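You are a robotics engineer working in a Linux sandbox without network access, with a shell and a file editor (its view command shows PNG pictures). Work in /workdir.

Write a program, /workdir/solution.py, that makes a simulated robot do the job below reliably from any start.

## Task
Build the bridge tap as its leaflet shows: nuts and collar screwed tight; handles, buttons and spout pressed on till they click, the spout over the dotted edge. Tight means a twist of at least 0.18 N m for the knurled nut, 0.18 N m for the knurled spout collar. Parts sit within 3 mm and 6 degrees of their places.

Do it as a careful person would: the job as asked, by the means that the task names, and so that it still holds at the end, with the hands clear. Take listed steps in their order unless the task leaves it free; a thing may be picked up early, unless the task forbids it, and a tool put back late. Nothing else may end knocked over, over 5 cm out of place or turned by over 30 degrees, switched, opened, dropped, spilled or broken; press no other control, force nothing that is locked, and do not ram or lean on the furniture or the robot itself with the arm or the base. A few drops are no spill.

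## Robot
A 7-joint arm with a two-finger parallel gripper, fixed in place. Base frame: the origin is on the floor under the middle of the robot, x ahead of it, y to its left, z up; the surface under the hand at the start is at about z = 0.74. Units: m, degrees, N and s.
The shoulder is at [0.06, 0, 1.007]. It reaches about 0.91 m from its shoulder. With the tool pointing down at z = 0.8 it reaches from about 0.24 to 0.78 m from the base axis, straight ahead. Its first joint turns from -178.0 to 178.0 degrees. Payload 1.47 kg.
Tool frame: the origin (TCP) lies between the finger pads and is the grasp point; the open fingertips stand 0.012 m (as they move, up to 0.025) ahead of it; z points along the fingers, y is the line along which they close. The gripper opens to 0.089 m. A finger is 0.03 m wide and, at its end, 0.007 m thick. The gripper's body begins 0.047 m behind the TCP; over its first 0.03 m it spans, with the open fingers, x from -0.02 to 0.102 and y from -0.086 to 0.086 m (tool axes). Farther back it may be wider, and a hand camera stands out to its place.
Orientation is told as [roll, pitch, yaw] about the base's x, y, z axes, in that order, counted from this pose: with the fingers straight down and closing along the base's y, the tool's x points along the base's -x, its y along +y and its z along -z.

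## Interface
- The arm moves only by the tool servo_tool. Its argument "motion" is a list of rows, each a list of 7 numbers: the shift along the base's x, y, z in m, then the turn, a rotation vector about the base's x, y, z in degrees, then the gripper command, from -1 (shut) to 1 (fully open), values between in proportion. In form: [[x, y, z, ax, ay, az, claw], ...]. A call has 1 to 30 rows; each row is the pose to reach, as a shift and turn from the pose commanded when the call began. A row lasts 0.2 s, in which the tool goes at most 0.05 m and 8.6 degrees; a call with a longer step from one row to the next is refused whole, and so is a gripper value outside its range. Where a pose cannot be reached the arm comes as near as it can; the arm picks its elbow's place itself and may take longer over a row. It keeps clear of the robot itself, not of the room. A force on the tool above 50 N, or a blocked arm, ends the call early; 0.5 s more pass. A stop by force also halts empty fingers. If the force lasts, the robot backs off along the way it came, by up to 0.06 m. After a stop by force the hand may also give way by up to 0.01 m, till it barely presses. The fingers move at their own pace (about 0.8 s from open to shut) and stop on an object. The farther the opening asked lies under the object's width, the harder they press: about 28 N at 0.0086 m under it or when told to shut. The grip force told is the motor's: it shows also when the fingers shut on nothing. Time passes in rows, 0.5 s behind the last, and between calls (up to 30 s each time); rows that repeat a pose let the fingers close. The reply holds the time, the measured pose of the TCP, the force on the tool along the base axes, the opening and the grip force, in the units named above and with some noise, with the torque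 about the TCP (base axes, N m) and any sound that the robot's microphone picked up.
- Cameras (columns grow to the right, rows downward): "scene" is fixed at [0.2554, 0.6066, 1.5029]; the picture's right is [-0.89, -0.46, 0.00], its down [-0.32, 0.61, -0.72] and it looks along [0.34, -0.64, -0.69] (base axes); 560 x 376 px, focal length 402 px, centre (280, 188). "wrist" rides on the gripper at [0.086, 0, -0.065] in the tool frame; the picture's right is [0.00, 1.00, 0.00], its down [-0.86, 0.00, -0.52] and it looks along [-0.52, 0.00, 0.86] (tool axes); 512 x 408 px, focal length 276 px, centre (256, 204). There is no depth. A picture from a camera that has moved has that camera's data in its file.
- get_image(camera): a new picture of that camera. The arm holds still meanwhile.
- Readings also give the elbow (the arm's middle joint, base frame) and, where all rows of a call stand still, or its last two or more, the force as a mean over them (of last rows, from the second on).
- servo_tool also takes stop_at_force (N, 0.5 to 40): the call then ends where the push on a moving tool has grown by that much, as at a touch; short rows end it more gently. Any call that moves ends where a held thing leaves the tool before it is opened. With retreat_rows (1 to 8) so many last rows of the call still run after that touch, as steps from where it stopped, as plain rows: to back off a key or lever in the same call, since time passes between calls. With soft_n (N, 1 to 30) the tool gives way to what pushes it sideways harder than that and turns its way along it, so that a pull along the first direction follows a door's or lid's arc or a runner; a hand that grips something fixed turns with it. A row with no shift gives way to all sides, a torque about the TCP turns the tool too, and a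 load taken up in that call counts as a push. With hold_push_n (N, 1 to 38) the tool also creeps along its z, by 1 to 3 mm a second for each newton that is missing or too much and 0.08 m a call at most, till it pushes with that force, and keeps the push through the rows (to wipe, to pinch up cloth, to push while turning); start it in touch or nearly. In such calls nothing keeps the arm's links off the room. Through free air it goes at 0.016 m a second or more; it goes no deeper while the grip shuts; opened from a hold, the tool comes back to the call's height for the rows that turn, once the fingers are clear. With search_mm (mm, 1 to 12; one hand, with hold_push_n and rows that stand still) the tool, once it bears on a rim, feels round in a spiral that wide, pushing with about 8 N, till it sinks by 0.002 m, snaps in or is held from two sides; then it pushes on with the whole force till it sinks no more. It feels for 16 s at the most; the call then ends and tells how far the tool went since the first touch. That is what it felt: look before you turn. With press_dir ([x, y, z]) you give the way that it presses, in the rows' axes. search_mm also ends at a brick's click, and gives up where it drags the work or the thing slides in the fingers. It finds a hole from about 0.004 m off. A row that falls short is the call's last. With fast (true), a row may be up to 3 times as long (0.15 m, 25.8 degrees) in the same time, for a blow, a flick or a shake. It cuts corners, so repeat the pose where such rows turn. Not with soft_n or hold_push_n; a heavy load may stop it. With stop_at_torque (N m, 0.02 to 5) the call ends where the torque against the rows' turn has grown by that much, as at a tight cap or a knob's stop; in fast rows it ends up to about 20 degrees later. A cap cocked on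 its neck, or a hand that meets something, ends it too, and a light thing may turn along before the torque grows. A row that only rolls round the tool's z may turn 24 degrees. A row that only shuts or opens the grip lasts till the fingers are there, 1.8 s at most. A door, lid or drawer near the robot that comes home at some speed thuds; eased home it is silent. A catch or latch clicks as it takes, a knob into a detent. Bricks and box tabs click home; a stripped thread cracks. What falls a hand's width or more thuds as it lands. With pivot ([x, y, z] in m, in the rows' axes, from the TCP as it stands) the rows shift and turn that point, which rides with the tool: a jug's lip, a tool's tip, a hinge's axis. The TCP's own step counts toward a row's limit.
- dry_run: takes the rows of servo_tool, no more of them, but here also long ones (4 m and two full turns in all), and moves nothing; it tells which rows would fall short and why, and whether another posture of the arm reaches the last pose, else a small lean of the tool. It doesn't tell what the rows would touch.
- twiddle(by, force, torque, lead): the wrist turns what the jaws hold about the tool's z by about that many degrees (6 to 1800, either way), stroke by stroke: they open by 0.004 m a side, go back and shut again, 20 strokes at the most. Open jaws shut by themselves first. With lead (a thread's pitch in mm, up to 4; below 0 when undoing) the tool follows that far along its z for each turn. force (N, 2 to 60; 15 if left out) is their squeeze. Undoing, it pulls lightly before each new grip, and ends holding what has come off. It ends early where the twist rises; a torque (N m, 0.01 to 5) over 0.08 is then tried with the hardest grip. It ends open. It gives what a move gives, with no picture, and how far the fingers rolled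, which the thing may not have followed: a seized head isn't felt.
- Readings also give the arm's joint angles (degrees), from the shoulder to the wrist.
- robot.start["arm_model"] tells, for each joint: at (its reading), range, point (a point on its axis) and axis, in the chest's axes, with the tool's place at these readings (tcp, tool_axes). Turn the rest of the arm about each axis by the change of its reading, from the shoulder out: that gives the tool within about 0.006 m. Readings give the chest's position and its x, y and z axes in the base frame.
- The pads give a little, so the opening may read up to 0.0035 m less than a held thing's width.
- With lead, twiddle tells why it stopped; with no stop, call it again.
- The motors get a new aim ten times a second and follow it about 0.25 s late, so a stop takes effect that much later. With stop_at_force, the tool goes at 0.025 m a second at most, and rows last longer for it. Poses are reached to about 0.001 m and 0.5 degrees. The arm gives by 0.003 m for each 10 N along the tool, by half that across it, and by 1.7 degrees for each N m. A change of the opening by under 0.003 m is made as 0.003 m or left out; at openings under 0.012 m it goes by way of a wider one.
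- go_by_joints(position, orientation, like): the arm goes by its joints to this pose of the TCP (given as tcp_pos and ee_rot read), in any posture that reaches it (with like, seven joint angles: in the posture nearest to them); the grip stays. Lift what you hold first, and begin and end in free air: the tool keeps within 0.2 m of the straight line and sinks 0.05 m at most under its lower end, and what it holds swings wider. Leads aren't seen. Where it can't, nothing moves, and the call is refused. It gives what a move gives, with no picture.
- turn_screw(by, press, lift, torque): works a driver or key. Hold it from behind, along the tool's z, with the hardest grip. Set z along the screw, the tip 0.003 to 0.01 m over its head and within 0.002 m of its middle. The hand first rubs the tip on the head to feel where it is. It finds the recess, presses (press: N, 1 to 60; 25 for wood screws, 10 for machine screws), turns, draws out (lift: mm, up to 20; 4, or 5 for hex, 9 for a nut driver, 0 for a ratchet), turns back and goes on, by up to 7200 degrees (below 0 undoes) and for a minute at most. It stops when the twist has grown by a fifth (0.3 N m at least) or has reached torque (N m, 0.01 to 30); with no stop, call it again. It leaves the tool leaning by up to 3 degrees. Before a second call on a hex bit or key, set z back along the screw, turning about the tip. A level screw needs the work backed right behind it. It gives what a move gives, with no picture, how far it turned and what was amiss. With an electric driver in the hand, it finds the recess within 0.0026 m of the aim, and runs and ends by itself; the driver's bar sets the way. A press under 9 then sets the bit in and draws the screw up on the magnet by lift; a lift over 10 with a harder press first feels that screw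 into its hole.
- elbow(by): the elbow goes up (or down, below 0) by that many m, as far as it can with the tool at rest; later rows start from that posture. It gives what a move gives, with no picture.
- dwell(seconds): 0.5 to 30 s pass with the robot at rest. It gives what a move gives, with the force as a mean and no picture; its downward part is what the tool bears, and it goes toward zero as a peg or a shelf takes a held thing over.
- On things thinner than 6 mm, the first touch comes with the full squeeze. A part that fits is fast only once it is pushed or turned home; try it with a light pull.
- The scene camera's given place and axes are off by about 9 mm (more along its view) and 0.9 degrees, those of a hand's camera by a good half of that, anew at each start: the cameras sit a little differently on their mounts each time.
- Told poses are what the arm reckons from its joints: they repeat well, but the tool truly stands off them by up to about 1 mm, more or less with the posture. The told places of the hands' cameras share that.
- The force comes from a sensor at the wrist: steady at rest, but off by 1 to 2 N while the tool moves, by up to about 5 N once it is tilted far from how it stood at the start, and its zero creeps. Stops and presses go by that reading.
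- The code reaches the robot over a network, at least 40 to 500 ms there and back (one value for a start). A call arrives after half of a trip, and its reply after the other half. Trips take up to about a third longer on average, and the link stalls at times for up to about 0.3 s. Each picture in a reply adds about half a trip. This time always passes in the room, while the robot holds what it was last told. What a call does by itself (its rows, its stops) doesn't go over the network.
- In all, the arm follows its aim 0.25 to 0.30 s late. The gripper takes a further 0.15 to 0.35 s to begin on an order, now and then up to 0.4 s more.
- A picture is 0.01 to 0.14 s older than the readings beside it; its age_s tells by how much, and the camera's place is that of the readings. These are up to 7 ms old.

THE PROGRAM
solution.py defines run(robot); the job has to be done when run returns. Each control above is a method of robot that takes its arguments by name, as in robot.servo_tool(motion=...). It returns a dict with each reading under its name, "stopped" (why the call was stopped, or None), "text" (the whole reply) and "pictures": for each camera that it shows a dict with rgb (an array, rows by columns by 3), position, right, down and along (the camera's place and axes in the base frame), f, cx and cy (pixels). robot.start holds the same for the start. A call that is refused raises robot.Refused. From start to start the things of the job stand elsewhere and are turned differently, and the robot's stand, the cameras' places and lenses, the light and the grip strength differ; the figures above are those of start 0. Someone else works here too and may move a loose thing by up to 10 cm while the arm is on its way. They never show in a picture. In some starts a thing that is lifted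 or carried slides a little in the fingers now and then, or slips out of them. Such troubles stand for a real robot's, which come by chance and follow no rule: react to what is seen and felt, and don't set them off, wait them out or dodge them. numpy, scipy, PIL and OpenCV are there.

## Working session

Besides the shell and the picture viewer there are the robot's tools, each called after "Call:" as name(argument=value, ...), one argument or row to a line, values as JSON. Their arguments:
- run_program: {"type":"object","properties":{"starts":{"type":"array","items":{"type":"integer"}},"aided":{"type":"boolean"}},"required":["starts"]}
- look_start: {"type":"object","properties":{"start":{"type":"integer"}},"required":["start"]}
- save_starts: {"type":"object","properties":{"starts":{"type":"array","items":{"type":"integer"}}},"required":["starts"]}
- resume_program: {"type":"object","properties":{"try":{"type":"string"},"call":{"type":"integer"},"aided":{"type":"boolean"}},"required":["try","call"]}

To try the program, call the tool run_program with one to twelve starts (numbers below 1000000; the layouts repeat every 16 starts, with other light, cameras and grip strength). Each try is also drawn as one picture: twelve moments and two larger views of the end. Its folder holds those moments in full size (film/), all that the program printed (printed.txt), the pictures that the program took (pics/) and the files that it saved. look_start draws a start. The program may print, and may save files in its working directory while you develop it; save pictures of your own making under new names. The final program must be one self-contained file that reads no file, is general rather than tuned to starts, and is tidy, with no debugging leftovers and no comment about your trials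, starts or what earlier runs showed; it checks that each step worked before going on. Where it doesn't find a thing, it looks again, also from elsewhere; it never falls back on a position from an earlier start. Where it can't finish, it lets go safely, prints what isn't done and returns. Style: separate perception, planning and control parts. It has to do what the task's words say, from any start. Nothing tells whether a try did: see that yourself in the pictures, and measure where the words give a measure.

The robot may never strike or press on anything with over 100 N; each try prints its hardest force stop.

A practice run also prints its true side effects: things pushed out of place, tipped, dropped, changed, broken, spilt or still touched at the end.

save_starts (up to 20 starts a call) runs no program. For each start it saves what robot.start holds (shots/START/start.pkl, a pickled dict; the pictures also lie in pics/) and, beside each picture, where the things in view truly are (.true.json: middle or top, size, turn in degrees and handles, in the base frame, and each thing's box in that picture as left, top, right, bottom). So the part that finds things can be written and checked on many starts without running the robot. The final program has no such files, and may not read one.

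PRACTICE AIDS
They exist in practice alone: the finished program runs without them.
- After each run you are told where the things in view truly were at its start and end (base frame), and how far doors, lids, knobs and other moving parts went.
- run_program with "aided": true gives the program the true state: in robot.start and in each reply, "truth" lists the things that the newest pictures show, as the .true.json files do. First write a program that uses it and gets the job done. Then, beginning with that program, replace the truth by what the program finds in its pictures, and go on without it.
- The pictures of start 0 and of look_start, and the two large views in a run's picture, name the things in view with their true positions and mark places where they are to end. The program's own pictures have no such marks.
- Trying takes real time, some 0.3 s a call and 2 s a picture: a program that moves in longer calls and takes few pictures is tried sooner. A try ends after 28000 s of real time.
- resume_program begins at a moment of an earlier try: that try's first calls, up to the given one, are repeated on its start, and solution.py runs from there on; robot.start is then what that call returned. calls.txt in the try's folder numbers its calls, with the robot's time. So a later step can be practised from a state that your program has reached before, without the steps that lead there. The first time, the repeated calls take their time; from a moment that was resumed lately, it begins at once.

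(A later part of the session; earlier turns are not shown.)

```bash
cd /workdir; cat src/00_head.py src/22_kit.py src/25_hand.py; cat dev/harness.py
```

```text
"""Builds the bridge tap from its kit of loose parts.

The file has six parts:
  geometry    poses and rotations
  models      the shapes of the kit and of the hand
  perception  finds things by laying their outlines and colours over the wrist camera's pictures
  planning    kinematics, clearance, viewpoints, grasps and paths
  control     free moves, guarded moves, gripping, pressing and screwing
  job         the leaflet's steps, each of them checked

Lengths are in metres and angles in degrees, except where a table says millimetres.
"""
from collections import Counter
from contextlib import suppress
from copy import copy
from dataclasses import dataclass, field, replace
from functools import cached_property, lru_cache
from itertools import islice, product

import cv2
import numpy as np
from scipy import ndimage
from scipy.optimize import least_squares
from scipy.sparse.csgraph import dijkstra
from scipy.spatial import ConvexHull
from scipy.spatial.transform import Rotation

MM = 0.001
X, Y, Z = np.eye(3)


class Setback(Exception):
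    """A step did not work, and may be tried again after a fresh look."""


class NoWay(Setback):
    """The arm can't get to where it should."""


class Bump(Setback):
    """The arm has met something that it didn't know of."""


class Unfinished(Exception):
    """The job cannot be carried on."""


@dataclass
class Band:
    """Where a part may be gripped: a stretch along its z, in millimetres."""
    radius: float
    low: float
    high: float
    spins: tuple = tuple(range(0, 360, 15))      # the turns about z at which the pads may close along y
    offset: float = 0.0                          # of the pads' touch along x

    @property
    def width(self):
        return 2 * self.radius * MM


@dataclass(eq=False)
class Kind:
    """A kind of loose part. Its frame has the origin at its foot and z along its axis, as it is mounted."""
    name: str
    shape: Shape
    solids: list
    bands: list                  # the first is the one by which it is mounted
    period: int = 0              # the turn about its axis after which it looks the same; 0 if it is round
    two_faced: bool = False      # looks the same either way up, but for a small chamfer at its foot

    @cached_property
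    def height(self):
        return self.shape.points[:, 2].max()

    @property
    def flip(self):
        """The pose, in its own frame, in which it fills the same space upside down."""
        return shift(z=self.height) @ turn(X, 180)

    @cached_property
    def skin(self):
        """A few hundred points that outline it."""
        return np.concatenate([self.shape.hull, self.shape.points[::len(self.shape.points) // 240]])


def cartridge(name, colour):
    shape = lathe((colour, (0, 0.3), (11.9, 0.3), (11.9, 21.8), (6.6, 21.8)),
                  (BRASS, (6.6, 21.8), (6.6, 29.7), (3.9, 29.7), (3.9, 53.5), (0, 53.5)))
    return Kind(name, shape, [cylinder(12, (0, 22)), cylinder(6.5, (22, 54))], [Band(4, 31, 54), Band(12, 0, 22)])


def button(name, colour):
    shape = lathe((WHITE, (0, 0), (6, 0), (6, 5)),
                  (colour, (6, 5), (10.5, 5), (10.5, 12.5), (7.5, 14.4), (4, 15.6), (0, 16)))
    return Kind(name, shape, [cylinder(10.5, (0, 16))], [Band(10.5, 5, 12.5)])


def cross_handle():
    shape = lathe((CHROME, (4.5, 0), (11.1, 0), (11.1, 27.9), (6.6, 27.9)), (HIDDEN, (6.6, 27.9), (6.3, 22), (0, 22)),
                  (HIDDEN, (0, 18), (4.5, 18), (4.5, 0)))
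    arm = lathe((CHROME, (4, 10.5), (3.4, 21.3), (5.5, 21.3), (5.5, 23.6), (4.7, 25.2),
                 (3.2, 26.3), (1.6, 26.8), (0, 27)))
    solids = [cylinder(11, (0, 28))]
    for angle in (0, 90, 180, 270):
        pose = turn(Z, angle) @ shift(z=18 * MM) @ turn(Y, 90)
        shape += arm.moved(pose)
        solids.append(cylinder(5.5, (10, 27)).moved(pose))
    square, diagonal = (0, 90, 180, 270), (45, 135, 225, 315)
    return Kind("cross handle", shape, solids,
                [Band(11.1, 22, 28), Band(27, 16, 20, square), Band(21.1, 16, 20, diagonal, 14.5)], period=90)


def spigot(top):
    """The spout's lower end, with its two O-rings and its bead, up to that height."""
    return lathe((BRASS, (0, 0), (7.6, 0), (8, 1), (8, 6.8)), (BLACK, (8.2, 6.8), (8.2, 9)),
                 (BRASS, (8, 9), (8, 13.8)), (BLACK, (8.2, 13.8), (8.2, 16)), (BRASS, (8, 16), (8, 42)),
                 (CHROME, (8, 42), (11.8, 42), (11.8, 47), (10, 51), (10, top)), spacing=0.9).seamless(top)


def swan_neck():
    """The spout; its outlet lies along x."""
    outlet = lathe((CHROME, (0, 122.5), (11.5, 122.5), (11.5, 138), (9.8, 138), (9.8, 151)), spacing=0.9).seamless(151)
    shape = spigot(151) + arch(55, 9.8, CHROME).moved(shift(z=151 * MM)) + outlet.moved(shift(110 * MM))
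    bends = [cylinder(10, (-12, 12)).moved(shift(55 * MM, 0, 152 * MM) @ turn(Y, angle) @ shift(-55 * MM))
             for angle in range(10, 180, 20)]
    return Kind("spout", shape, [cylinder(11, (0, 152)), cylinder(11, (122, 152), x=110)] + bends,
                [Band(10, 55, 165)], period=360)


SEAT = Kind("valve seat", lathe((WHITE, (4.4, 0), (11, 0), (12, 1), (12, 10), (4.4, 10)),
                                (HIDDEN, (4.4, 10), (4.4, 0))),
            [cylinder(12, (0, 10))], [Band(12, 0, 10)], two_faced=True)
BUSH = Kind("spout bush",
            lathe((BLACK, (8.8, 0), (10.1, 0), (11, 0.9), (11, 12), (8.8, 12), (8.2, 11.4), (8.2, 0.6), (8.8, 0))),
            [cylinder(11, (0, 12))], [Band(11, 0, 12)], two_faced=True)
NUT = Kind("knurled nut", lathe((BRASS, (15.3, 0), (18.2, 0), (18.2, 13), (7.2, 13)),
                                (HIDDEN, (7.2, 13), (7.2, 10), (15.3, 10), (15.3, 0))),
           [cylinder(18.5, (0, 13))], [Band(18.3, 0, 13)])
SHROUD = Kind("valve shroud",
              lathe((CHROME, (20, 0), (22, 0), (22, 13), (21.7, 16.5), (20.5, 20), (18.2, 23),
                     (15, 25.2), (11, 26.5), (7.3, 27)),
                    (HIDDEN, (7.3, 27), (7.3, 25), (13, 24), (18, 20), (20, 13), (20, 0))),
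              [cylinder(22, (0, 27))], [Band(22, 0, 15)])
COLLAR = Kind("spout collar", lathe((CHROME, (14.5, 0), (17.8, 0), (17.8, 20.9), (9.8, 20.9), (8.7, 19.4)),
                                    (HIDDEN, (8.7, 19.4), (8.7, 14), (14.5, 14), (14.5, 0))),
              [cylinder(18, (0, 21))], [Band(17.8, 0, 21)])
RED_CARTRIDGE, BLUE_CARTRIDGE = cartridge("red cartridge", RED), cartridge("blue cartridge", BLUE)
RED_BUTTON, BLUE_BUTTON = button("red button", RED), button("blue button", BLUE)
HANDLE, SPOUT = cross_handle(), swan_neck()
SPOUT_SWEEP = [cylinder(16, (0, 120)), cylinder(132, (105, 260))]      # holds it however it sits in its socket
SPIGOT = replace(SPOUT, shape=spigot(60))      # what the camera sees best of the held spout
ARCH_TOP = shift(0.055, 0, 0.217) @ turn(Z, 90)      # in the spout's frame, with x across the tube
SMALL_KINDS = [SEAT, RED_CARTRIDGE, BLUE_CARTRIDGE, NUT, SHROUD, HANDLE, RED_BUTTON, BLUE_BUTTON, BUSH, COLLAR]

# The tap body's frame: the origin is on the board under its middle, the dotted edge lies toward -x
# and the red dot toward +y.
NOMINAL_BOARD_HEIGHT = 0.752
RED_SIDE, MIDDLE, BLUE_SIDE = 90, 0, -90
DOTS = {RED: np.array([-42, RED_SIDE, 50]) * MM, BLUE: np.array([-42, BLUE_SIDE, 50]) * MM}
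BODY_SOLIDS = ([box((-54, 54), (-129, 129), (0, 49.5)), box((-10, 10), (-90, 90), (66, 92)),
                cylinder(17.5, (66, 109.5)), cylinder(13, (109, 122))]
               + [cylinder(radius, zs, y=y) for y in (RED_SIDE, BLUE_SIDE)
                  for radius, zs in ((21.5, (50, 99.5)), (14.5, (99, 111)))])


def body_edges():
    """Points and tangents along the body's plainest edges: socket rims and shoulders, dots and slab."""
    circles = [(0, MIDDLE, 123.1, 13.6), (0, MIDDLE, 123.1, 11.15), (0, MIDDLE, 110, 18.1)]
    for y in (RED_SIDE, BLUE_SIDE):
        circles += [(0, y, 112.1, 15.2), (0, y, 112.1, 13.05), (0, y, 100, 22.15), (-42, y, 50, 8.05)]
    radial = turn(Z, np.arange(0, 360, 9))[:, :3, 0]
    slab = plate(54.2, 129.6, HIDDEN, 6).moved(shift(z=50 * MM))
    rim = slab.creases.any(1)
    rings = [(np.array(middle) + radius * radial) * MM for *middle, radius in circles]
    return (np.concatenate(rings + [slab.points[rim]]),
            np.concatenate([np.cross(Z, radial)] * len(circles) + [slab.creases[rim]]))


BODY_EDGES = body_edges()


# The board's frame lies like the body's. The spout's stand is part of the board.
BOARD_THICKNESS = 0.012
BOARD_TOP = plate(125, 370, HIDDEN, 12)
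STAND_SOLIDS = [box((68, 108), (-230, -190), (0, 35)), box((73, 103), (-335, -305), (0, 125))]
SPOUT_ON_STAND = shift(0.088, -0.21, 0.003) @ turn(Z, -90)

# The leaflet's frame is on the table under the middle of its lower edge, with x toward its back.
LEAFLET_SHEET = plate(148.5, 210, WHITE, 8)
LEAFLET_LEAN = shift(z=0.005) @ turn(Y, -60.3) @ shift(0.1485)
LEAFLET_SOLIDS = [box((-152, 150), (-216, 216), (-12, 1)).moved(LEAFLET_LEAN),
                  box((70, 198), (-216, 216), (0, 120)), box((120, 180), (-216, 216), (0, 215))]

DOWN = turn(Y, 180)          # the tool's orientation at roll, pitch and yaw zero
CAMERA_PLACE = np.array([0.086, 0, -0.065])      # roughly, in the tool frame
FULL_OPENING = 0.0889


def tip_reach(opening):
    """How far the fingertips stand ahead of the TCP; the fingers swing on a 55 mm linkage."""
    return np.sqrt(0.055 ** 2 - (opening / 2 - 0.009) ** 2) - 0.0299


def finger_solids(opening):
    """Fingers and their linkage in the tool frame."""
    y, tip = opening / 2 / MM, tip_reach(opening) / MM
    solids = []
    for side in (1, -1):
        for half_width, ys, zs in ((15, (y, y + 6.5), (tip - 17, tip)),
                                   (15, (y, y + 12), (tip - 40, tip - 17)),
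                                   (18, (y + 3, y + 20), (tip - 56, tip - 38)),
                                   (18, (y + 5, y + 34), (tip - 68, tip - 50)),
                                   (18, (12, y + 42), (-75, tip - 64))):
            solids.append(box((-half_width, half_width), side * np.array(ys), zs))
    return solids


PALM_SOLIDS = [box((-22, 22), (-50, 50), (-85, -47)), box((-37, 37), (-52, 52), (-160, -85)),
               box((-62, -22), (-20, 20), (-125, -68)), box((58, 110), (-23, 23), (-112, -47)),
               box((37, 85), (-22, 22), (-132, -108)), cylinder(46, (-250, -160))]
JAW_SPACE = box((-15, 15), (-36, 36), (-30, 12)).skin(0.012)      # points between the open fingers


@lru_cache(maxsize=None)
def _hand_points(opening_mm):
    fingers = [solid.skin(0.008 if i % 5 < 2 else 0.018)
               for i, solid in enumerate(finger_solids(opening_mm * MM))]
    return np.concatenate(fingers + [solid.skin(0.02) for solid in PALM_SOLIDS])


def hand_points(opening):
    """Points on the skin of the hand in the tool frame."""
    return _hand_points(round(opening / MM))


def fingertip_edges(opening):
    """Points and tangents along the fingertips' outline as the wrist camera sees it, in the tool frame."""
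    ends = np.array([[(15, 2.2, -1.6), (15, 5.2, -1.6)], [(15, 7.45, -3), (15, 7.45, -14)],
                     [(11, 0, -1.45), (-11, 0, -1.45)], [(-15, 0.4, -5), (-15, 0.4, -20)]]) * MM
    ends = ends + [0, opening / 2, tip_reach(opening)]
    ends = np.concatenate([ends, ends * [1, -1, 1]])
    return (np.linspace(ends[:, 0], ends[:, 1], 6).reshape(-1, 3), np.tile(unit(ends[:, 1] - ends[:, 0]), (6, 1)))
# development wrapper: runs src/*.py with tracing and saves every view
import sys,glob,pickle,time,traceback,functools,os
G=globals()
for f in sorted(glob.glob('/workdir/src/*.py')): exec(compile(open(f).read(),f,'exec'),G)
np.set_printoptions(precision=1,suppress=True,linewidth=200)
S=dict(shots=[],b=None,truth={},calls=0,depth=0)
def fmt(v):
    if isinstance(v,Part): return '<%s %s tilt %.0f %s>'%(v.kind.name,(v.middle*1e3).round(1),tilt_of(v.pose),'b%.1f s%.2f e%.0f'%(v.belief,v.share,v.evidence.get(v.kind,0)))
    if isinstance(v,(Step,Kind)): return v.name
    if isinstance(v,Grasp): return '<g w%.0f/%.0f lean %.0f>'%(v.width*1e3,v.opening*1e3,lean_of(v.pose))
    if isinstance(v,View): return 'view'
    if isinstance(v,np.ndarray) and v.shape==(4,4): return '%s t%.0f y%.0f'%((position(v)*1e3).round(1),tilt_of(v),yaw_of(v))
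    if isinstance(v,np.ndarray): return '' if v.size==7 else str((v*1e3).round(1))
    if isinstance(v,(tuple,list)): return '('+', '.join(map(fmt,v))+')'
    if isinstance(v,float): return '%.4f'%v
    return getattr(v,'__name__',None) or str(v)
def state():
    a=S['b'].arm; r=a.reading
    return 'tcp %s w%.1f F%s'%((position(a.pose)*1e3).round(1),a.opening*1e3,a.force.round(0))
def trace(cls,name,st=False):
    f=getattr(cls,name)
    @functools.wraps(f)
    def g(self,*a,**k):
        t=time.process_time(); c=S['calls']
        try: r=f(self,*a,**k)
        except (Setback,Unfinished) as e:
            print('#%d %ds %s(%s) !! %s | %s'%(S['calls'],S['b'].arm.reading['time_s'],name,', '.join(map(fmt,a)),e,state())); raise
        print('#%d %ds %s(%s) -> %s %s%s'%(S['calls'],S['b'].arm.reading['time_s'],name,', '.join(map(fmt,a)),fmt(r) if r is not None else '',state() if st else '',' cpu%.0f'%(time.process_time()-t) if time.process_time()-t>4 else '')); return r
    setattr(cls,name,g)
for n in('feel_down','press','screw','grip'): trace(Arm,n,True)
for n in('upright','restanding','slanted','dragging'): trace(GraspPlanner,n)
for n in('inspect','sweep','survey','search_below','uprightness','examine','search_slab'): trace(Observer,n)
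for n in('hover_over','hindrance','press_on_top','press_on_arch','regrip','free_seat'): trace(Builder,n)
trace(Mover,'put_down',True); trace(Mover,'drag',True)
_snap=Observer.snap
def snap(self):
    v=_snap(self); fr=[f.name for f in traceback.extract_stack() if '/src/' in f.filename]; b=S['b']
    tag=[n for n in fr if n not in('look','must_see','look_over','keep_trying','build','run','mount','fetch')]
    S['save'](dict(S['pic'],tag='/'.join(tag),tool=v.tool,opening=v.opening,truth=S['last_truth'],step=len(LEAFLET)-len(b.to_do),corr=self.camera.correction.copy(),body=b.scene.body,call=S['calls'],
        held=b.arm.held and (b.arm.held.kind.name,b.arm.held.pose.copy()),joints=b.arm.joints)); return v
Observer.snap=snap
TN={'valve seat':'seat','red cartridge':'red tap','blue cartridge':'blue tap','knurled nut':'nut','valve shroud':'shroud','cross handle':'handle','red button':'red index','blue button':'blue index','spout bush':'bush','spout collar':'collar','spout':'swan'}
def true_near(p,name=None):
    T=[t for t in S['last_truth'] or [] if not t['name'].startswith('tap ') and (name is None or TN[name] in t['name'])]
    if not T: return 'true ?'
    t=min(T,key=lambda t:norm(np.array(t['centre'])-p)); return ' TRUE %s d%s tilt %s yaw %s'%(t['name'] if name is None else '',((np.array(t['centre'])-p)*1e3).round(1),t.get('tilt'),t.get('yaw'))
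def after(cls,name,msg):
    f=getattr(cls,name)
    def g(self,*a,**k):
        b=S['b']; pre=(b.scene.body,b.arm.held and b.arm.held.pose.copy())
        try: return f(self,*a,**k)
        finally: print('   ',name,msg(b,pre,*a))
    setattr(cls,name,g)
K=np.array([1e3,1e3,1e3,1,1,1])
after(Observer,'locate_body',lambda b,pre,v:step_between(pre[0],b.scene.body)*K)
after(Observer,'locate_held',lambda b,pre,v:'%s ref %s %s'%(step_between(pre[1],b.arm.held.pose)*K,b.observer.slip_at_grip is not None and b.observer.slip_at_grip*[1e3,1,1e3],true_near(apply(v.tool,b.arm.held.middle[None])[0],b.arm.held.kind.name)))
after(Observer,'confirm',lambda b,pre,p:fmt(p)+true_near(p.middle))

class Spy:
    def __init__(s,r): s.r=r; s.start=r.start; s.Refused=r.Refused
    def __getattr__(s,n):
        def g(**k):
            S['calls']+=1
            try: r=getattr(s.r,n)(**k)
            except s.r.Refused as e: print('   REFUSED',n,str(e)[:200]); raise
            if n=='get_image': S['pic']=r['pictures']['wrist']; S['last_truth']=r.get('truth')
            h=[l for l in r['text'].splitlines() if l.startswith('heard') or 'out of reach' in l]
            if h or (r.get('stopped') and 'as much as was asked' not in r['stopped']): print('   #%d'%S['calls'],n,r.get('stopped'),h,r.get('fingers rolled',''))
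            return r
        return g
FIRST=G.get('FIRST',0); VERBOSE=G.get('VERBOSE',())
_survey=Observer.survey
def survey(self):
    _survey(self); b=S['b']
    while len(LEAFLET)-len(b.to_do)<FIRST:
        st=b.to_do.pop(0); b.scene.mounted.append(Part(st.kind,st.place))
Observer.survey=survey
_slide=Arm.slide
def slide(self,*a,**k):
    r=_slide(self,*a,**k)
    if sys._getframe(1).f_code.co_name in VERBOSE: print('      ',sys._getframe(1).f_code.co_name,state(),np.round(self.reading['wrist_torque'],2).tolist())
    return r
Arm.slide=slide
_init=Builder.__init__
def init(self,robot): _init(self,robot); S['b']=self
Builder.__init__=init
import random
def inject(start):
    R=random.Random(str(start['pictures']['scene']['position'])); todo={'weak':{R.choice([14,-1]),R.choice([2,3,8,9,10,12])},'slip':{R.choice([0,3,5,7,9,11,12,13])}|({14} if R.random()<.5 else set()),'screw':{R.choice([4,5,13])}}
    print('INJECT',todo); idx=lambda:len(LEAFLET)-len(S['b'].to_do)
    def due(k):
        if idx() in todo[k]: todo[k].remove(idx()); print('   INJECTED',k); return True
    f1=Builder.fasten
    def fasten(self,step,home):
        if due('weak'): self.arm.open_to(self.arm.grasp.opening); self.arm.withdraw(.05); raise Setback('INJECTED not home')
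        if due('screw'): self.arm.screw(self.TIGHT,self.THREAD_PITCH,1); self.arm.withdraw(.05); raise Setback('INJECTED not tight')
        return f1(self,step,home)
    Builder.fasten=fasten
    f2=Observer.locate_held
    def locate_held(self,view):
        f2(self,view)
        if due('slip'): raise Setback('INJECTED slip')
    Observer.locate_held=locate_held
_run=run
def run(robot):
    out=sys.stdout; sys.stdout=open('log.txt','w',buffering=1); err=''
    sf=open('shots.pkl','wb'); S['save']=lambda s:(pickle.dump(s,sf),sf.flush())
    if G.get('INJECT'): inject(robot.start)
    try: _run(Spy(robot))
    except Exception as e: traceback.print_exc(file=sys.stdout); err=repr(e)
    finally:
        pickle.dump(dict(shots=S['shots'],start=robot.start),open('data.pkl','wb')); sys.stdout=out
        L=open('log.txt').read().splitlines(); print('mounted',sum(l.startswith('mounted') for l in L),'retries',sum(l.startswith('trying') for l in L),[l[:100] for l in L if l.startswith('stopped')],err,'t%d rss%d'%(S['b'].arm.reading['time_s'],__import__('resource').getrusage(0).ru_maxrss/1024))
```

```bash
cd /workdir; grep -v '^      ' runs/035_start186/log.txt | sed -n '/mounted: spout collar/,$p' | cut -c1-230 | head -90
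```

```text
mounted: spout collar (middle)
#1223 2495s inspect(<spout [ 502.3 -208.9  751.5] tilt 91 binf s1.00 e0>) -> <spout [ 502.3 -208.9  751.5] tilt 91 binf s1.00 e0> 
#1223 2495s slanted(<spout [ 502.3 -208.9  751.5] tilt 91 binf s1.00 e0>, [610.7 200.1 847.2] t0 y-0) ->  
#1223 2495s restanding(<spout [ 502.3 -208.9  751.5] tilt 91 binf s1.00 e0>) -> (<g w20/34 lean 90>, [ 722.3 -115.9  763.3] t90 y-120) 
    confirm <spout [ 502.2 -208.9  751.5] tilt 91 binf s1.00 e0> TRUE swan neck spout d[-0.2 -2.1  0.5] tilt 91 yaw -118.0
#1234 2515s grip(spout, <g w20/34 lean 90>) ->  tcp [ 447.5 -204.5  768.8] w19.9 F[-1. -0. -1.]
#1239 2529s feel_down(0.0086) -> True tcp [632.8 -63.6 781.7] w19.9 F[-1. -0. -3.]
#1241 2532s put_down([ 722.3 -115.9  763.3] t90 y-120) ->  tcp [632.9 -63.9 831.2] w33.9 F[-1. -0. -1.]
#1251 2546s inspect(<spout [ 602.2 -107.9  763.6] tilt 91 binf s1.00 e0>) -> <spout [ 602.2 -107.9  763.6] tilt 91 binf s1.00 e0> 
#1251 2546s slanted(<spout [ 602.2 -107.9  763.6] tilt 91 binf s1.00 e0>, [610.7 200.1 847.2] t0 y-0) -> <g w20/34 lean 30> 
    confirm <spout [ 602.2 -108.1  763.6] tilt 91 binf s1.00 e0> TRUE swan neck spout d[-2.2  1.1 -0.6] tilt 91 yaw 122.0
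#1267 2577s grip(spout, <g w20/34 lean 30>) ->  tcp [620.8 -54.7 781.6] w19.9 F[-1. -1. -1.]
    locate_held [ 42.6   0.  -48.9   0.   37.9   0. ] ref [ 0.3 -0.7 -0.5]  TRUE  d[-2.  -8.4 -4.5] tilt 42 yaw 74.0
#1274 2589s hover_over(spout (middle)) !! the spout has slipped in the fingers | tcp [ 611.3  218.6 1049.8] w19.9 F[-0. -1. -4.]
trying again, as the spout has slipped in the fingers
   #1275 servo_tool None ['out of reach, approached as far as the arm can: row 5 (row 5: the arm is stretched; short by 0.005 m and 0.0 degrees)'] 
#1281 2605s feel_down(0.0090) -> False tcp [632.  -63.9 789.9] w19.9 F[ 0.  0. -1.]
#1283 2609s put_down([ 722.3 -115.9  763.3] t90 y-120) ->  tcp [615.4 -54.4 835.5] w34.3 F[-0. -0. -2.]
#1294 2624s inspect(<spout [ 600.  -108.4  761.8] tilt 91 binf s1.00 e0>) -> <spout [ 600.  -108.4  761.8] tilt 91 binf s1.00 e0> 
#1294 2624s slanted(<spout [ 600.  -108.4  761.8] tilt 91 binf s1.00 e0>, [610.7 200.1 847.2] t0 y-0) -> <g w20/34 lean 30> 
    confirm <spout [ 600.2 -108.6  761.4] tilt 91 binf s1.00 e0> TRUE swan neck spout d[-0.2  0.6  1.6] tilt 91 yaw 122.0
#1309 2652s grip(spout, <g w20/34 lean 30>) ->  tcp [628.5 -62.2 783.3] w19.9 F[-0. -0. -2.]
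    locate_held [ 32.6   0.  -33.    0.   31.3   0. ] ref [ 0.3 -0.7 -0.5]  TRUE  d[ -2.7 -10.2 -16.3] tilt 59 yaw 64.0
#1315 2664s hover_over(spout (middle)) !! the spout has slipped in the fingers | tcp [ 610.9  220.8 1035.6] w19.9 F[-0. -0. -4.]
trying again, as the spout has slipped in the fingers
#1322 2680s feel_down(0.0085) -> False tcp [642.8 -69.2 791. ] w19.9 F[ 1.  0. -1.]
#1324 2684s put_down([ 722.3 -115.9  763.3] t90 y-120) ->  tcp [621.4 -58.7 833.8] w34.3 F[-0.  0. -2.]
#1335 2699s inspect(<spout [ 604.2 -109.6  761.9] tilt 91 binf s1.00 e0>) -> <spout [ 604.2 -109.6  761.9] tilt 91 binf s1.00 e0> 
#1335 2699s slanted(<spout [ 604.2 -109.6  761.9] tilt 91 binf s1.00 e0>, [610.7 200.1 847.2] t0 y-0) -> <g w20/34 lean 30> 
    confirm <spout [ 604.  -109.7  761.8] tilt 91 binf s1.00 e0> TRUE swan neck spout d[-1.  -0.3  1.2] tilt 91 yaw 123.0
#1349 2725s grip(spout, <g w20/34 lean 30>) ->  tcp [621.1 -56.3 779.7] w19.9 F[-1. -1. -1.]
    locate_held [0.9 0.  1.5 0.  0.  0. ] ref [ 0.3 -0.7 -0.5]  TRUE  d[-1.1  2.2  1.6] tilt 0 yaw 91.0
    locate_body [ 0.7 -0.1 -0.   0.   0.   0.1]
#1356 2738s hover_over(spout (middle)) -> [611.4 218.1 968.3] t150 y90 
#1364 2754s feel_down(0.0470, 0.0015) -> True tcp [ 610.6  218.1 1000.9] w19.9 F[-1. -1. -4.]
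#1366 2757s press(7, 0.9973) ->  tcp [611.3 217.9 994.6] w19.9 F[-1. -1. -4.]
   INJECTED weak
trying again, as INJECTED not home
#1369 2762s examine(spout, [611.4 200.  847.2] t0 y0, 0.0470) !! there is no clear way for the arm | tcp [ 611.1  243.4 1039.2] w42.3 F[-0. -0. -2.]
trying again, as there is no clear way for the arm
#1370 2764s examine(spout, [611.4 200.  847.2] t0 y0, 0.0470) !! there is no clear way for the arm | tcp [ 611.1  243.4 1039.2] w50.4 F[-0. -0. -2.]
trying again, as there is no clear way for the arm
#1386 2791s examine(spout, [611.4 200.  847.2] t0 y0, 0.0470) -> <spout [668.9 202.2 951. ] tilt 2 binf s1.00 e0> 
#1386 2791s press_on_arch(spout (middle), <spout [668.9 202.2 951. ] tilt 2 binf s1.00 e0>) !! the hand has no room to press from above | tcp [ 611.3   80.2 1161.8] w88.9 F[-0. -0. -2.]
trying again, as the hand has no room to press from above
#1401 2814s examine(spout, [611.4 200.  847.2] t0 y0, 0.0470) -> <spout [668.7 201.9 950.8] tilt 3 binf s1.00 e0> 
#1401 2814s press_on_arch(spout (middle), <spout [668.7 201.9 950.8] tilt 3 binf s1.00 e0>) !! the hand has no room to press from above | tcp [ 552.2  303.3 1161.3] w88.9 F[-0. -0. -2.]
trying again, as the hand has no room to press from above
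#1415 2835s examine(spout, [611.4 200.  847.2] t0 y0, 0.0470) -> <spout [668.7 201.9 950.8] tilt 3 binf s1.00 e0> 
#1415 2835s press_on_arch(spout (middle), <spout [668.7 201.9 950.8] tilt 3 binf s1.00 e0>) !! the hand has no room to press from above | tcp [ 611.7   80.6 1161. ] w88.9 F[-1. -0. -2.]
trying again, as the hand has no room to press from above
#1430 2858s examine(spout, [611.4 200.  847.2] t0 y0, 0.0470) -> <spout [669.2 202.  950.9] tilt 2 binf s1.00 e0> 
#1430 2858s press_on_arch(spout (middle), <spout [669.2 202.  950.9] tilt 2 binf s1.00 e0>) !! the hand has no room to press from above | tcp [ 551.6  303.  1161.4] w88.9 F[-0. -0. -2.]
trying again, as the hand has no room to press from above
#1444 2879s examine(spout, [611.4 200.  847.2] t0 y0, 0.0470) -> <spout [669.1 202.1 950.9] tilt 2 binf s1.00 e0> 
#1444 2879s press_on_arch(spout (middle), <spout [669.1 202.1 950.9] tilt 2 binf s1.00 e0>) !! the hand has no room to press from above | tcp [ 611.5   80.7 1161.4] w88.9 F[-0. -1. -2.]
trying again, as the hand has no room to press from above
#1459 2902s examine(spout, [611.4 200.  847.2] t0 y0, 0.0470) -> <spout [668.9 202.1 950.9] tilt 3 binf s1.00 e0> 
#1459 2902s press_on_arch(spout (middle), <spout [668.9 202.1 950.9] tilt 3 binf s1.00 e0>) !! the hand has no room to press from above | tcp [ 552.3  303.5 1161. ] w88.9 F[-0. -1. -2.]
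trying again, as the hand has no room to press from above
#1473 2923s examine(spout, [611.4 200.  847.2] t0 y0, 0.0470) -> <spout [669.1 201.8 950.7] tilt 2 binf s1.00 e0> 
#1473 2923s press_on_arch(spout (middle), <spout [669.1 201.8 950.7] tilt 2 binf s1.00 e0>) !! the hand has no room to press from above | tcp [ 611.3   80.4 1161.1] w88.9 F[-0. -1. -2.]
trying again, as the hand has no room to press from above
stopped, as too many tries went wrong; not done: spout (middle)
```

```bash
cd /workdir; grep -n -B6 -A6 "not to be seen" runs/035_start172/log.txt | grep -v '^[0-9]*-      ' | cut -c1-230 | head -60; echo; grep -v '^      ' runs/035_start174/log.txt | grep -A40 "INJECTED weak" | cut -c1-200 | head -70
```

```text
338-#1121 2509s inspect(<spout [460.  329.7 750.6] tilt 91 binf s1.00 e0>) -> <spout [460.  329.7 750.6] tilt 91 binf s1.00 e0> 
339-#1121 2509s slanted(<spout [460.  329.7 750.6] tilt 91 binf s1.00 e0>, [640.2 -49.3 846.9] t0 y-180) -> <g w20/34 lean 60> 
340-    confirm <spout [459.8 329.8 750.6] tilt 91 binf s1.00 e0> TRUE swan neck spout d[0.2 1.2 1.4] tilt 91 yaw -62.0
341-#1134 2538s grip(spout, <g w20/34 lean 60>) ->  tcp [405.  350.6 774.9] w20.1 F[1. 2. 0.]
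342-    locate_held [-0.9  0.  -0.5  0.   0.   0. ] ref [ 0.5 -0.7 -0.5]  TRUE  d[0.8 1.  0.7] tilt 1 yaw -90.0
343-    locate_body [0. 0. 0. 0. 0. 0.]
344:#1153 2575s hover_over(spout (middle)) !! the tap's body is not to be seen | tcp [429.1 -49.3 907.3] w20.1 F[ 1. -0. -3.]
345:trying again, as the tap's body is not to be seen
346-#1160 2593s feel_down(0.0086) -> True tcp [ 392.6 -360.5  774.9] w20.1 F[ 0.  1. -3.]
347-#1162 2598s put_down([ 456.3 -471.1  749.7] t90 y30) ->  tcp [ 379.7 -338.4  817.6] w34.3 F[ 0.  1. -1.]
348-#1174 2617s inspect(<spout [ 450.4 -351.4  750.7] tilt 91 binf s1.00 e0>) -> <spout [ 450.4 -351.4  750.7] tilt 91 binf s1.00 e0> 
349-#1174 2617s slanted(<spout [ 450.4 -351.4  750.7] tilt 91 binf s1.00 e0>, [640.2 -49.3 846.9] t0 y-180) -> <g w20/34 lean 45> 
350-    confirm <spout [ 450.3 -351.4  750.7] tilt 91 binf s1.00 e0> TRUE swan neck spout d[-1.3  1.4  1.3] tilt 91 yaw -33.0
351-#1188 2646s grip(spout, <g w20/34 lean 45>) ->  tcp [ 398.8 -372.2  772. ] w20.1 F[ 1.  2. -1.]

   INJECTED weak
trying again, as INJECTED not home
#951 1670s examine(red button, [639.8  39.6 904. ] t0 y0, 0.0100) -> <red button [639.4  39.6 913.2] tilt 0 binf s1.00 e0> 
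#951 1670s upright(<red button [639.8  39.6 913.2] tilt 0 binf s1.00 e0>, 0.0065, ) ->  
#951 1670s regrip(red button (red side), <red button [639.8  39.6 913.2] tilt 0 binf s1.00 e0>) !! the hand has no room to take the red button (red side) again | tcp [638.3  39.8 987.8] w88.9 F[-0.  1
trying again, as the hand has no room to take the red button (red side) again
#959 1681s examine(red button, [639.8  39.6 904. ] t0 y0, 0.0100) -> <red button [639.4  39.4 913. ] tilt 0 binf s1.00 e0> 
#959 1681s upright(<red button [639.8  39.6 913. ] tilt 0 binf s1.00 e0>, 0.0065, ) ->  
#959 1681s regrip(red button (red side), <red button [639.8  39.6 913. ] tilt 0 binf s1.00 e0>) !! the hand has no room to take the red button (red side) again | tcp [639.5  40.5 987.6] w88.9 F[ 0.  1
trying again, as the hand has no room to take the red button (red side) again
#967 1692s examine(red button, [639.8  39.6 904. ] t0 y0, 0.0100) -> <red button [639.5  39.5 913.1] tilt 0 binf s1.00 e0> 
#967 1692s upright(<red button [639.8  39.6 913.1] tilt 0 binf s1.00 e0>, 0.0065, ) ->  
#967 1692s regrip(red button (red side), <red button [639.8  39.6 913.1] tilt 0 binf s1.00 e0>) !! the hand has no room to take the red button (red side) again | tcp [638.5  39.2 987.9] w88.9 F[ 0.  1
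trying again, as the hand has no room to take the red button (red side) again
#975 1703s examine(red button, [639.8  39.6 904. ] t0 y0, 0.0100) -> <red button [639.4  39.5 912.9] tilt 0 binf s1.00 e0> 
#975 1703s upright(<red button [639.8  39.6 912.9] tilt 0 binf s1.00 e0>, 0.0065, ) ->  
#975 1703s regrip(red button (red side), <red button [639.8  39.6 912.9] tilt 0 binf s1.00 e0>) !! the hand has no room to take the red button (red side) again | tcp [638.8  40.8 987.4] w88.9 F[-0.  1
trying again, as the hand has no room to take the red button (red side) again
#983 1714s examine(red button, [639.8  39.6 904. ] t0 y0, 0.0100) -> <red button [639.5  39.5 913.1] tilt 0 binf s1.00 e0> 
#983 1714s upright(<red button [639.8  39.6 913.1] tilt 0 binf s1.00 e0>, 0.0065, ) ->  
#983 1714s regrip(red button (red side), <red button [639.8  39.6 913.1] tilt 0 binf s1.00 e0>) !! the hand has no room to take the red button (red side) again | tcp [638.2  39.3 987.7] w88.9 F[ 0.  1
trying again, as the hand has no room to take the red button (red side) again
#991 1724s examine(red button, [639.8  39.6 904. ] t0 y0, 0.0100) -> <red button [639.6  39.5 913.1] tilt 0 binf s1.00 e0> 
#991 1724s upright(<red button [639.8  39.6 913.1] tilt 0 binf s1.00 e0>, 0.0065, ) ->  
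#991 1724s regrip(red button (red side), <red button [639.8  39.6 913.1] tilt 0 binf s1.00 e0>) !! the hand has no room to take the red button (red side) again | tcp [638.9  41.1 987.5] w88.9 F[ 0.  1
trying again, as the hand has no room to take the red button (red side) again
#999 1735s examine(red button, [639.8  39.6 904. ] t0 y0, 0.0100) -> <red button [639.6  39.4 913.1] tilt 0 binf s1.00 e0> 
#999 1735s upright(<red button [639.8  39.6 913.1] tilt 0 binf s1.00 e0>, 0.0065, ) ->  
#999 1735s regrip(red button (red side), <red button [639.8  39.6 913.1] tilt 0 binf s1.00 e0>) !! the hand has no room to take the red button (red side) again | tcp [638.3  39.8 987.9] w88.9 F[ 0.  1
trying again, as the hand has no room to take the red button (red side) again
#1007 1746s examine(red button, [639.8  39.6 904. ] t0 y0, 0.0100) -> <red button [639.4  39.4 912.9] tilt 0 binf s1.00 e0> 
#1007 1746s upright(<red button [639.8  39.6 912.9] tilt 0 binf s1.00 e0>, 0.0065, ) ->  
#1007 1746s regrip(red button (red side), <red button [639.8  39.6 912.9] tilt 0 binf s1.00 e0>) !! the hand has no room to take the red button (red side) again | tcp [639.3  41.  987.2] w88.9 F[ 0.  
trying again, as the hand has no room to take the red button (red side) again
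#1015 1757s examine(red button, [639.8  39.6 904. ] t0 y0, 0.0100) -> <red button [639.4  39.5 913.7] tilt 5 binf s1.00 e0> 
#1015 1757s upright(<red button [639.8  39.6 913.7] tilt 0 binf s1.00 e0>, 0.0065, ) -> <g w21/35 lean 0> 
#1025 1772s grip(red button, <g w21/35 lean 0>) ->  tcp [639.7  39.8 937.5] w20.3 F[ 0.  0. -1.]
#1026 1773s feel_down(0.0037) -> True tcp [640.   39.8 937.5] w20.3 F[ 0.  0. -0.]
#1026 1773s regrip(red button (red side), <red button [639.8  39.6 913.7] tilt 0 binf s1.00 e0>) -> [639.8  39.6 935.6] t180 y21 
   #1028 servo_tool None ['heard: snap'] 
#1029 1778s press(30, 0.9326) ->  tcp [640.   39.7 936.2] w20.3 F[0. 0. 0.]
--
   INJECTED weak
trying again, as INJECTED not home
#1287 2284s examine(spout, [640.4 -49.9 847. ] t0 y180, 0.0470) -> <spout [581.  -49.2 951.6] tilt 3 binf s1.00 e0> 
#1294 2299s feel_down(0.0350) -> True tcp [ 575.3  -48.5 1083.9] w0.0 F[ 1.  0. -1.]
   #1297 servo_tool None ['heard: snap'] 
#1298 2305s press(43, 1.0688, [ 321.8   -6.7 -946.8]) ->  tcp [ 577.3  -48.8 1085. ] w0.0 F[1. 1. 1.]
#1299 2307s press_on_top([ 574.8  -48.6 1060.5] t0 y-90, 43, [ 321.8   -6.7 -946.8]) -> 0.0002 
#1299 2307s press_on_arch(spout (middle), <spout [581.  -49.2 951.6] tilt 3 binf s1.00 e0>) ->  
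mounted: spout (middle)
```

```bash
cd /workdir; cat dev/replay.py dev/base.py dev/t_plan.py dev/t_x.py; cat /tmp/e.py | head -20; cat dev/resume.py dev/exp_top.py; ls runs | wc -l; du -sh runs; df -h . | tail -1
```

```text
from base import *
import re,os
def stream(p):
    f=open(p,'rb'); L=[]
    try:
        while True: L.append(pickle.load(f))
    except EOFError: return L
KN={k.name:k for k in SMALL_KINDS+[SPOUT]}
def replay(path):
    d=pickle.load(open(path+'/data.pkl','rb')) if os.path.exists(path+'/data.pkl') else {}; d['shots']=d.get('shots') or stream(path+'/shots.pkl'); cam=Camera(); cam.correction=d['shots'][-1]['corr']
    for s in d['shots']: s['v']=View(s,cam,s['tool'],s['opening'])
    sv=[s for s in d['shots'] if s['tag'].startswith('survey')]; d['over']=[s['v'] for s in sv[:-7]]
    sc=Scene(); sc.body=d['shots'][len(sv)]['body']; sc.map_fixtures(d['over']); sc.unknown_below=0
    return d,sc
def triples(d,tag='find/inspect',n=3):
    out=[];cur=[]
    for s in d['shots']:
        if s['tag']==tag:
            cur.append(s)
            if len(cur)==n: out.append(cur); cur=[]
        else: cur=[]
    return out
def aim_of(S):
    "the point that the cameras were aimed at (bearing unknown): centre column planes + height"
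    A=[s['v'].told[:3,0] for s in S]+[Z*.3]; b=[s['v'].told[:3,0]@position(s['v'].told) for s in S]+[.3*.76]
    return np.linalg.lstsq(np.array(A),np.array(b),rcond=None)[0]
def trues(S):
    out=[]
    for s in S[::-1]:
        for t in s['truth']:
            if t['name'] in KIND and all(norm(np.subtract(t['centre'],u['centre']))>.004 for u in out): out.append(t)
    return out
import sys,glob,time,pickle
sys.path.insert(0,'/workdir/dev')
def _load(names,g):
    for f in sorted(glob.glob('/workdir/src/*.py')):
        if int(f.split('/')[-1][:2]) in names: exec(compile(open(f).read(),f,'exec'),g)
_load(range(100),globals())
from data import *
np.set_printoptions(precision=3,suppress=True,linewidth=170)
def views(d,cam,tag): return [View(s,cam,s['tool'],s['opening']) for s in d['shots'] if s['tag'].startswith(tag)]
def overlay(v,c,pts,half=.034,n=260,g=.75):
    C=v.pose; z=unit(c-position(C)); x=unit(np.cross(z,Z)); y=np.cross(z,x)
    a,b=np.meshgrid(np.linspace(-half,half,n),np.linspace(-half,half,n))
    im=cv2.remap(v.rgb.astype('f4')/255,v.project(c+a[...,None]*x+b[...,None]*y).astype('f4'),None,cv2.INTER_CUBIC); im=(255*np.clip(im,0,1)**g).astype('u1')
    for P,col in pts:
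        r=P-position(C); r=r*(norm(c-position(C))/(r@z))[:,None]; uv=(np.c_[r@x,r@y]+half)/(2*half)*(n-1)
        for u in uv: cv2.circle(im,tuple(np.round(u*16).astype(int).tolist()),10,col,-1,cv2.LINE_AA,4)
    return im
KIND={'valve seat':SEAT,'red tap cartridge':RED_CARTRIDGE,'blue tap cartridge':BLUE_CARTRIDGE,'knurled nut':NUT,'valve shroud':SHROUD,'cross handle':HANDLE,'red index button':RED_BUTTON,'blue index button':BLUE_BUTTON,'spout bush':BUSH,'knurled spout collar':COLLAR}
def calibrated(l):
    d=load(l); cam=Camera(); cam.correction,d['body']=pickle.load(open('/workdir/v/cal.pkl','rb'))[l]; return d,cam
def truth_at(s,t):
    "the true entry for part t when picture s was taken (it may have been moved)"
    c=[u for u in s['truth'] if u['name']==t['name'] and norm(np.subtract(u['centre'],t['centre']))<.003]
    return c[0] if c else None
def ground_of(B): return [s.moved(B) for s in(box((-900,900),(-900,900),(-112,-12)),box((-125,125),(-370,370),(-40,0)),box((-54,54),(-129,129),(0,50)))]
def show(v,k,T,half=.034,n=200):
    o=k.shape.outline(position(inverse(T)@v.pose)); return overlay(v,apply(T,k.shape.middle[None])[0],[(apply(T,o.points),(0,255,0))],half,n)
from base import *
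import os
TIPS={SEAT:5.5,RED_CARTRIDGE:32,BLUE_CARTRIDGE:32,NUT:2,SHROUD:3,HANDLE:23,RED_BUTTON:6,BLUE_BUTTON:6,BUSH:6,COLLAR:8}
def scene_of(l):
    d,cam=calibrated(l); V=views(d,cam,'high'); sc=Scene(); sc.body=d['body']; sc.map_fixtures(V); sc.unknown_below=0; f=f'/workdir/v/parts{l}.pkl'
    if not os.path.exists(f):
        out=[]
        for i,t in enumerate(d['parts']):
            k=KIND[t['name']]; W=[v for v,s in zip(views(d,cam,f'close {i} '),[s for s in d['shots'] if s['tag'].startswith(f'close {i} ')]) if truth_at(s,t)]
            if len(W)<2:
                c=np.array(t['centre']); W=sorted([View(s,cam,s['tool'],s['opening']) for s in d['shots'] if truth_at(s,t)],key=lambda v:norm(position(v.pose)-c)); W=[v for v in W if v.shows(c[None],sc.fixtures())[0]][:3]
            p=Part(k,recognise(k,W,np.array(t['centre']),sc.ground())[0]); sc.refine(p,W); out.append((t['name'],p.pose,t['tilt']))
        pickle.dump(out,open(f,'wb'))
    for n,P,t in pickle.load(open(f,'rb')): sc.loose.append(Part(KIND[n],P)); sc.loose[-1].true_tilt=t
    return d,sc
if __name__=='__main__':
  for l in map(int,sys.argv[1:]):
    d,sc=scene_of(l); kin=Kinematics(d['start']); gp=GraspPlanner(Pathfinder(kin,sc)); J=np.zeros(7); print('layout',l)
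    for k in SMALL_KINDS:
        for p in [p for p in sc.loose if p.kind is k]:
            t0=time.time(); msg=''
            for it in range(4):
                g=gp.upright(p,TIPS[k]*MM,J) if p.stands else None
                if g: msg+=' direct'+' TIGHT'*bool(g.opening-g.width<.01); break
                msg+=' [tilt %.0f R %.2f'%(tilt_of(p.pose),norm((p.middle-kin.shoulder)[:2])); r=gp.restanding(p)
                if r is None and sc.loose[0].kind is SPOUT and sc.loose[0].pose[2,3]>0: msg+=' SPOUT AWAY'; r=gp.restanding(sc.loose[0]); msg+=str(r and (position(inverse(sc.board)@r[1]).round(2),lean_of(r[0].pose).round(),position(r[0].pose))); sc.loose[0].pose=r[1]; r=gp.restanding(p)
                if r is None: msg+=' FAIL]'; break
                g,pl=r; loc=apply(inverse(g.pose),k.shape.middle[None])[0]
                msg+=' w%.0f gap%.0f pick %.0f place %.0f ->%.0f aloft %.0f mid(%.0f,%.0f)]'%(g.width*1e3,(g.opening-g.width)*1e3,180-tilt_of(p.pose@g.pose),180-tilt_of(pl@g.pose),tilt_of(pl),gap_under(k,pl[None],sc.ground())[0]*1e3,loc[0]*1e3,(tip_reach(g.width)-loc[2])*1e3)
                tl=tilt_of(pl); rt=0 if tl<20 else 90 if abs(tl-90)<20 else tl
                pl=placed_at(turn_by(unit(np.cross(axis_of(pl),Z)+1e-9*X)*(tl-rt))@pl,position(pl)); p.pose=shift(z=-gap_under(k,pl[None],sc.ground())[0])@pl
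            if 'AWAY' in msg or 'FAIL' in msg or time.time()-t0>3: print('  ',k.name,'(%.0f)'%p.true_tilt,msg,'%.1fs'%(time.time()-t0))
            sc.loose.remove(p)
    t0=time.time(); p=sc.loose[0];  pl=sc.body@shift(z=.095)@turn(Z,180)
    sc.mounted=[Part(HANDLE,shift(0,y*MM,.138)) for y in(90,-90)]+[Part(COLLAR,shift(z=.114))]
    g=gp.slanted(p,pl); print('   spout',None if g is None else (position(g.pose)+axis_of(g.pose)*.02,axis_of(g.pose),g.pose[:3,0]),'%.1fs'%(time.time()-t0))
from t_plan import *
R=np.random.default_rng(1)
for l in map(int,sys.argv[1:]):
    d,sc=scene_of(l); kin=Kinematics(d['start']); gp=GraspPlanner(Pathfinder(kin,sc)); sp=sc.loose[0]
    home=sc.body@LEAFLET[-1].place; sc.loose=[sp]; sc.mounted=[Part(s.kind,s.place) for s in LEAFLET[:-1]]; msg=''; t0=time.time()
    for side in(90,-90):
      for k in range(6):
        while True:
            P=sc.board@shift(R.uniform(-.25,.15),R.uniform(-.4,.4),0)@turn(Z,R.uniform(0,360))@turn(X,side)@shift_by(-SPOUT.shape.middle); Q=resting(SPOUT,P[None],sc.ground())
            if len(Q) and distance_to(sc.standing(sp),apply(Q[0],SPOUT.skin)).min()>.005: break
        sp.pose=Q[0]; msg+=' %+d:'%(side/90)
        for m in range(4):
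            g=gp.slanted(sp,home,m<2)
            if g: msg+='ok' if sees_foot(g.pose) else 'BLIND'; break
            r=gp.restanding(sp)
            if not r: msg+='NONE'; break
            sp.pose=r[1]; msg+='r'
        else: msg+='FAIL'
    print(l,msg,'%.0fs'%(time.time()-t0),flush=True)
import sys; sys.path.insert(0,'/workdir/dev')
from ed import *
f='src/58_grasps.py'
sub(f,'''    def slanted(self, spout, place, must_see_foot=True):''','''    def slanted(self, spout, place):''')
sub(f,'''        The pads close on the straight tube, in the plane of the arch so that its weight can't swing it.
''','''        The pads close on the straight tube, in the plane of the arch so that its weight can't swing it,
        and the camera sees its foot.
''')
sub(f,'''        if must_see_foot:
            costs += np.where(sees_foot(poses), np.maximum(40 - sight_of_foot(poses), 0) / 5, np.inf)
''','''        sight_of_foot = angle_between(position(poses @ shift_by(CAMERA_PLACE)), Z)
        costs += np.where(sight_of_foot > 30, np.maximum(40 - sight_of_foot, 0) / 5, np.inf)
''')
between(f,'def sight_of_foot(grasps)','class GraspPlanner:','')
f='src/90_job.py'
sub(f,'for moves in range(9):','for _ in range(9):')
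sub(f,', must_see_foot=moves < 2','')
sub('src/80_observer.py','''            if not sees_foot(self.arm.grasp.pose):
                return
''','')
# rebuilds a Builder from a saved try, to go on from one of its calls
import glob,pickle
G=globals()
def resumed(robot,path,call,mounted):
    d=pickle.load(open(path+'/data.pkl','rb'))
    class R:
        start=dict(d['start'],**{k:v for k,v in robot.start.items() if k not in('pictures','arm_model','chest position')}); Refused=robot.Refused
        def __getattr__(s,n): return getattr(robot,n)
    b=Builder(R()); shots=[s for s in d['shots'] if s['call']<=call]; cam=b.observer.camera; cam.correction=shots[-1]['corr']
    sv=[s for s in shots if s['tag'].startswith('survey')]; sc=b.scene; sc.body=shots[len(sv)]['body']
    sc.map_fixtures([View(s,cam,s['tool'],s['opening']) for s in sv[:-7]]); sc.unknown_below=0
    sc.body=([s for s in d['shots'] if s['call']>call]+shots[-1:])[0]['body']; sc.loose=[]
    while len(sc.mounted)<mounted: st=b.to_do.pop(0); sc.mounted.append(Part(st.kind,st.place))
    if shots[-1]['held']:
        k={k.name:k for k in SMALL_KINDS+[SPOUT]}[shots[-1]['held'][0]]; b.arm.held=Part(k,shots[-1]['held'][1]); w=k.bands[0].width
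        b.arm.grasp=Grasp(inverse(b.arm.held.pose),w,w+.014); b.arm.asked_opening=0
    return b
VERBOSE=('press',)
exec(compile(open('/workdir/dev/harness.py').read(),'/workdir/dev/harness.py','exec'))
exec(open('/workdir/dev/resume.py').read())
def run(robot):
    b=resumed(Spy(robot),'/workdir/runs/025_start96',1333,14); arm=b.arm; st=LEAFLET[14]
    arm.free_force=arm.force-Z; arm.press(10,0); b.begun=st
    arm.open_to(arm.grasp.opening); arm.withdraw(.05); b.recover(); b.keep_trying(b.mount,st)
98
9.8G	runs
/dev/vda        252G   13G   70G  15% /
```

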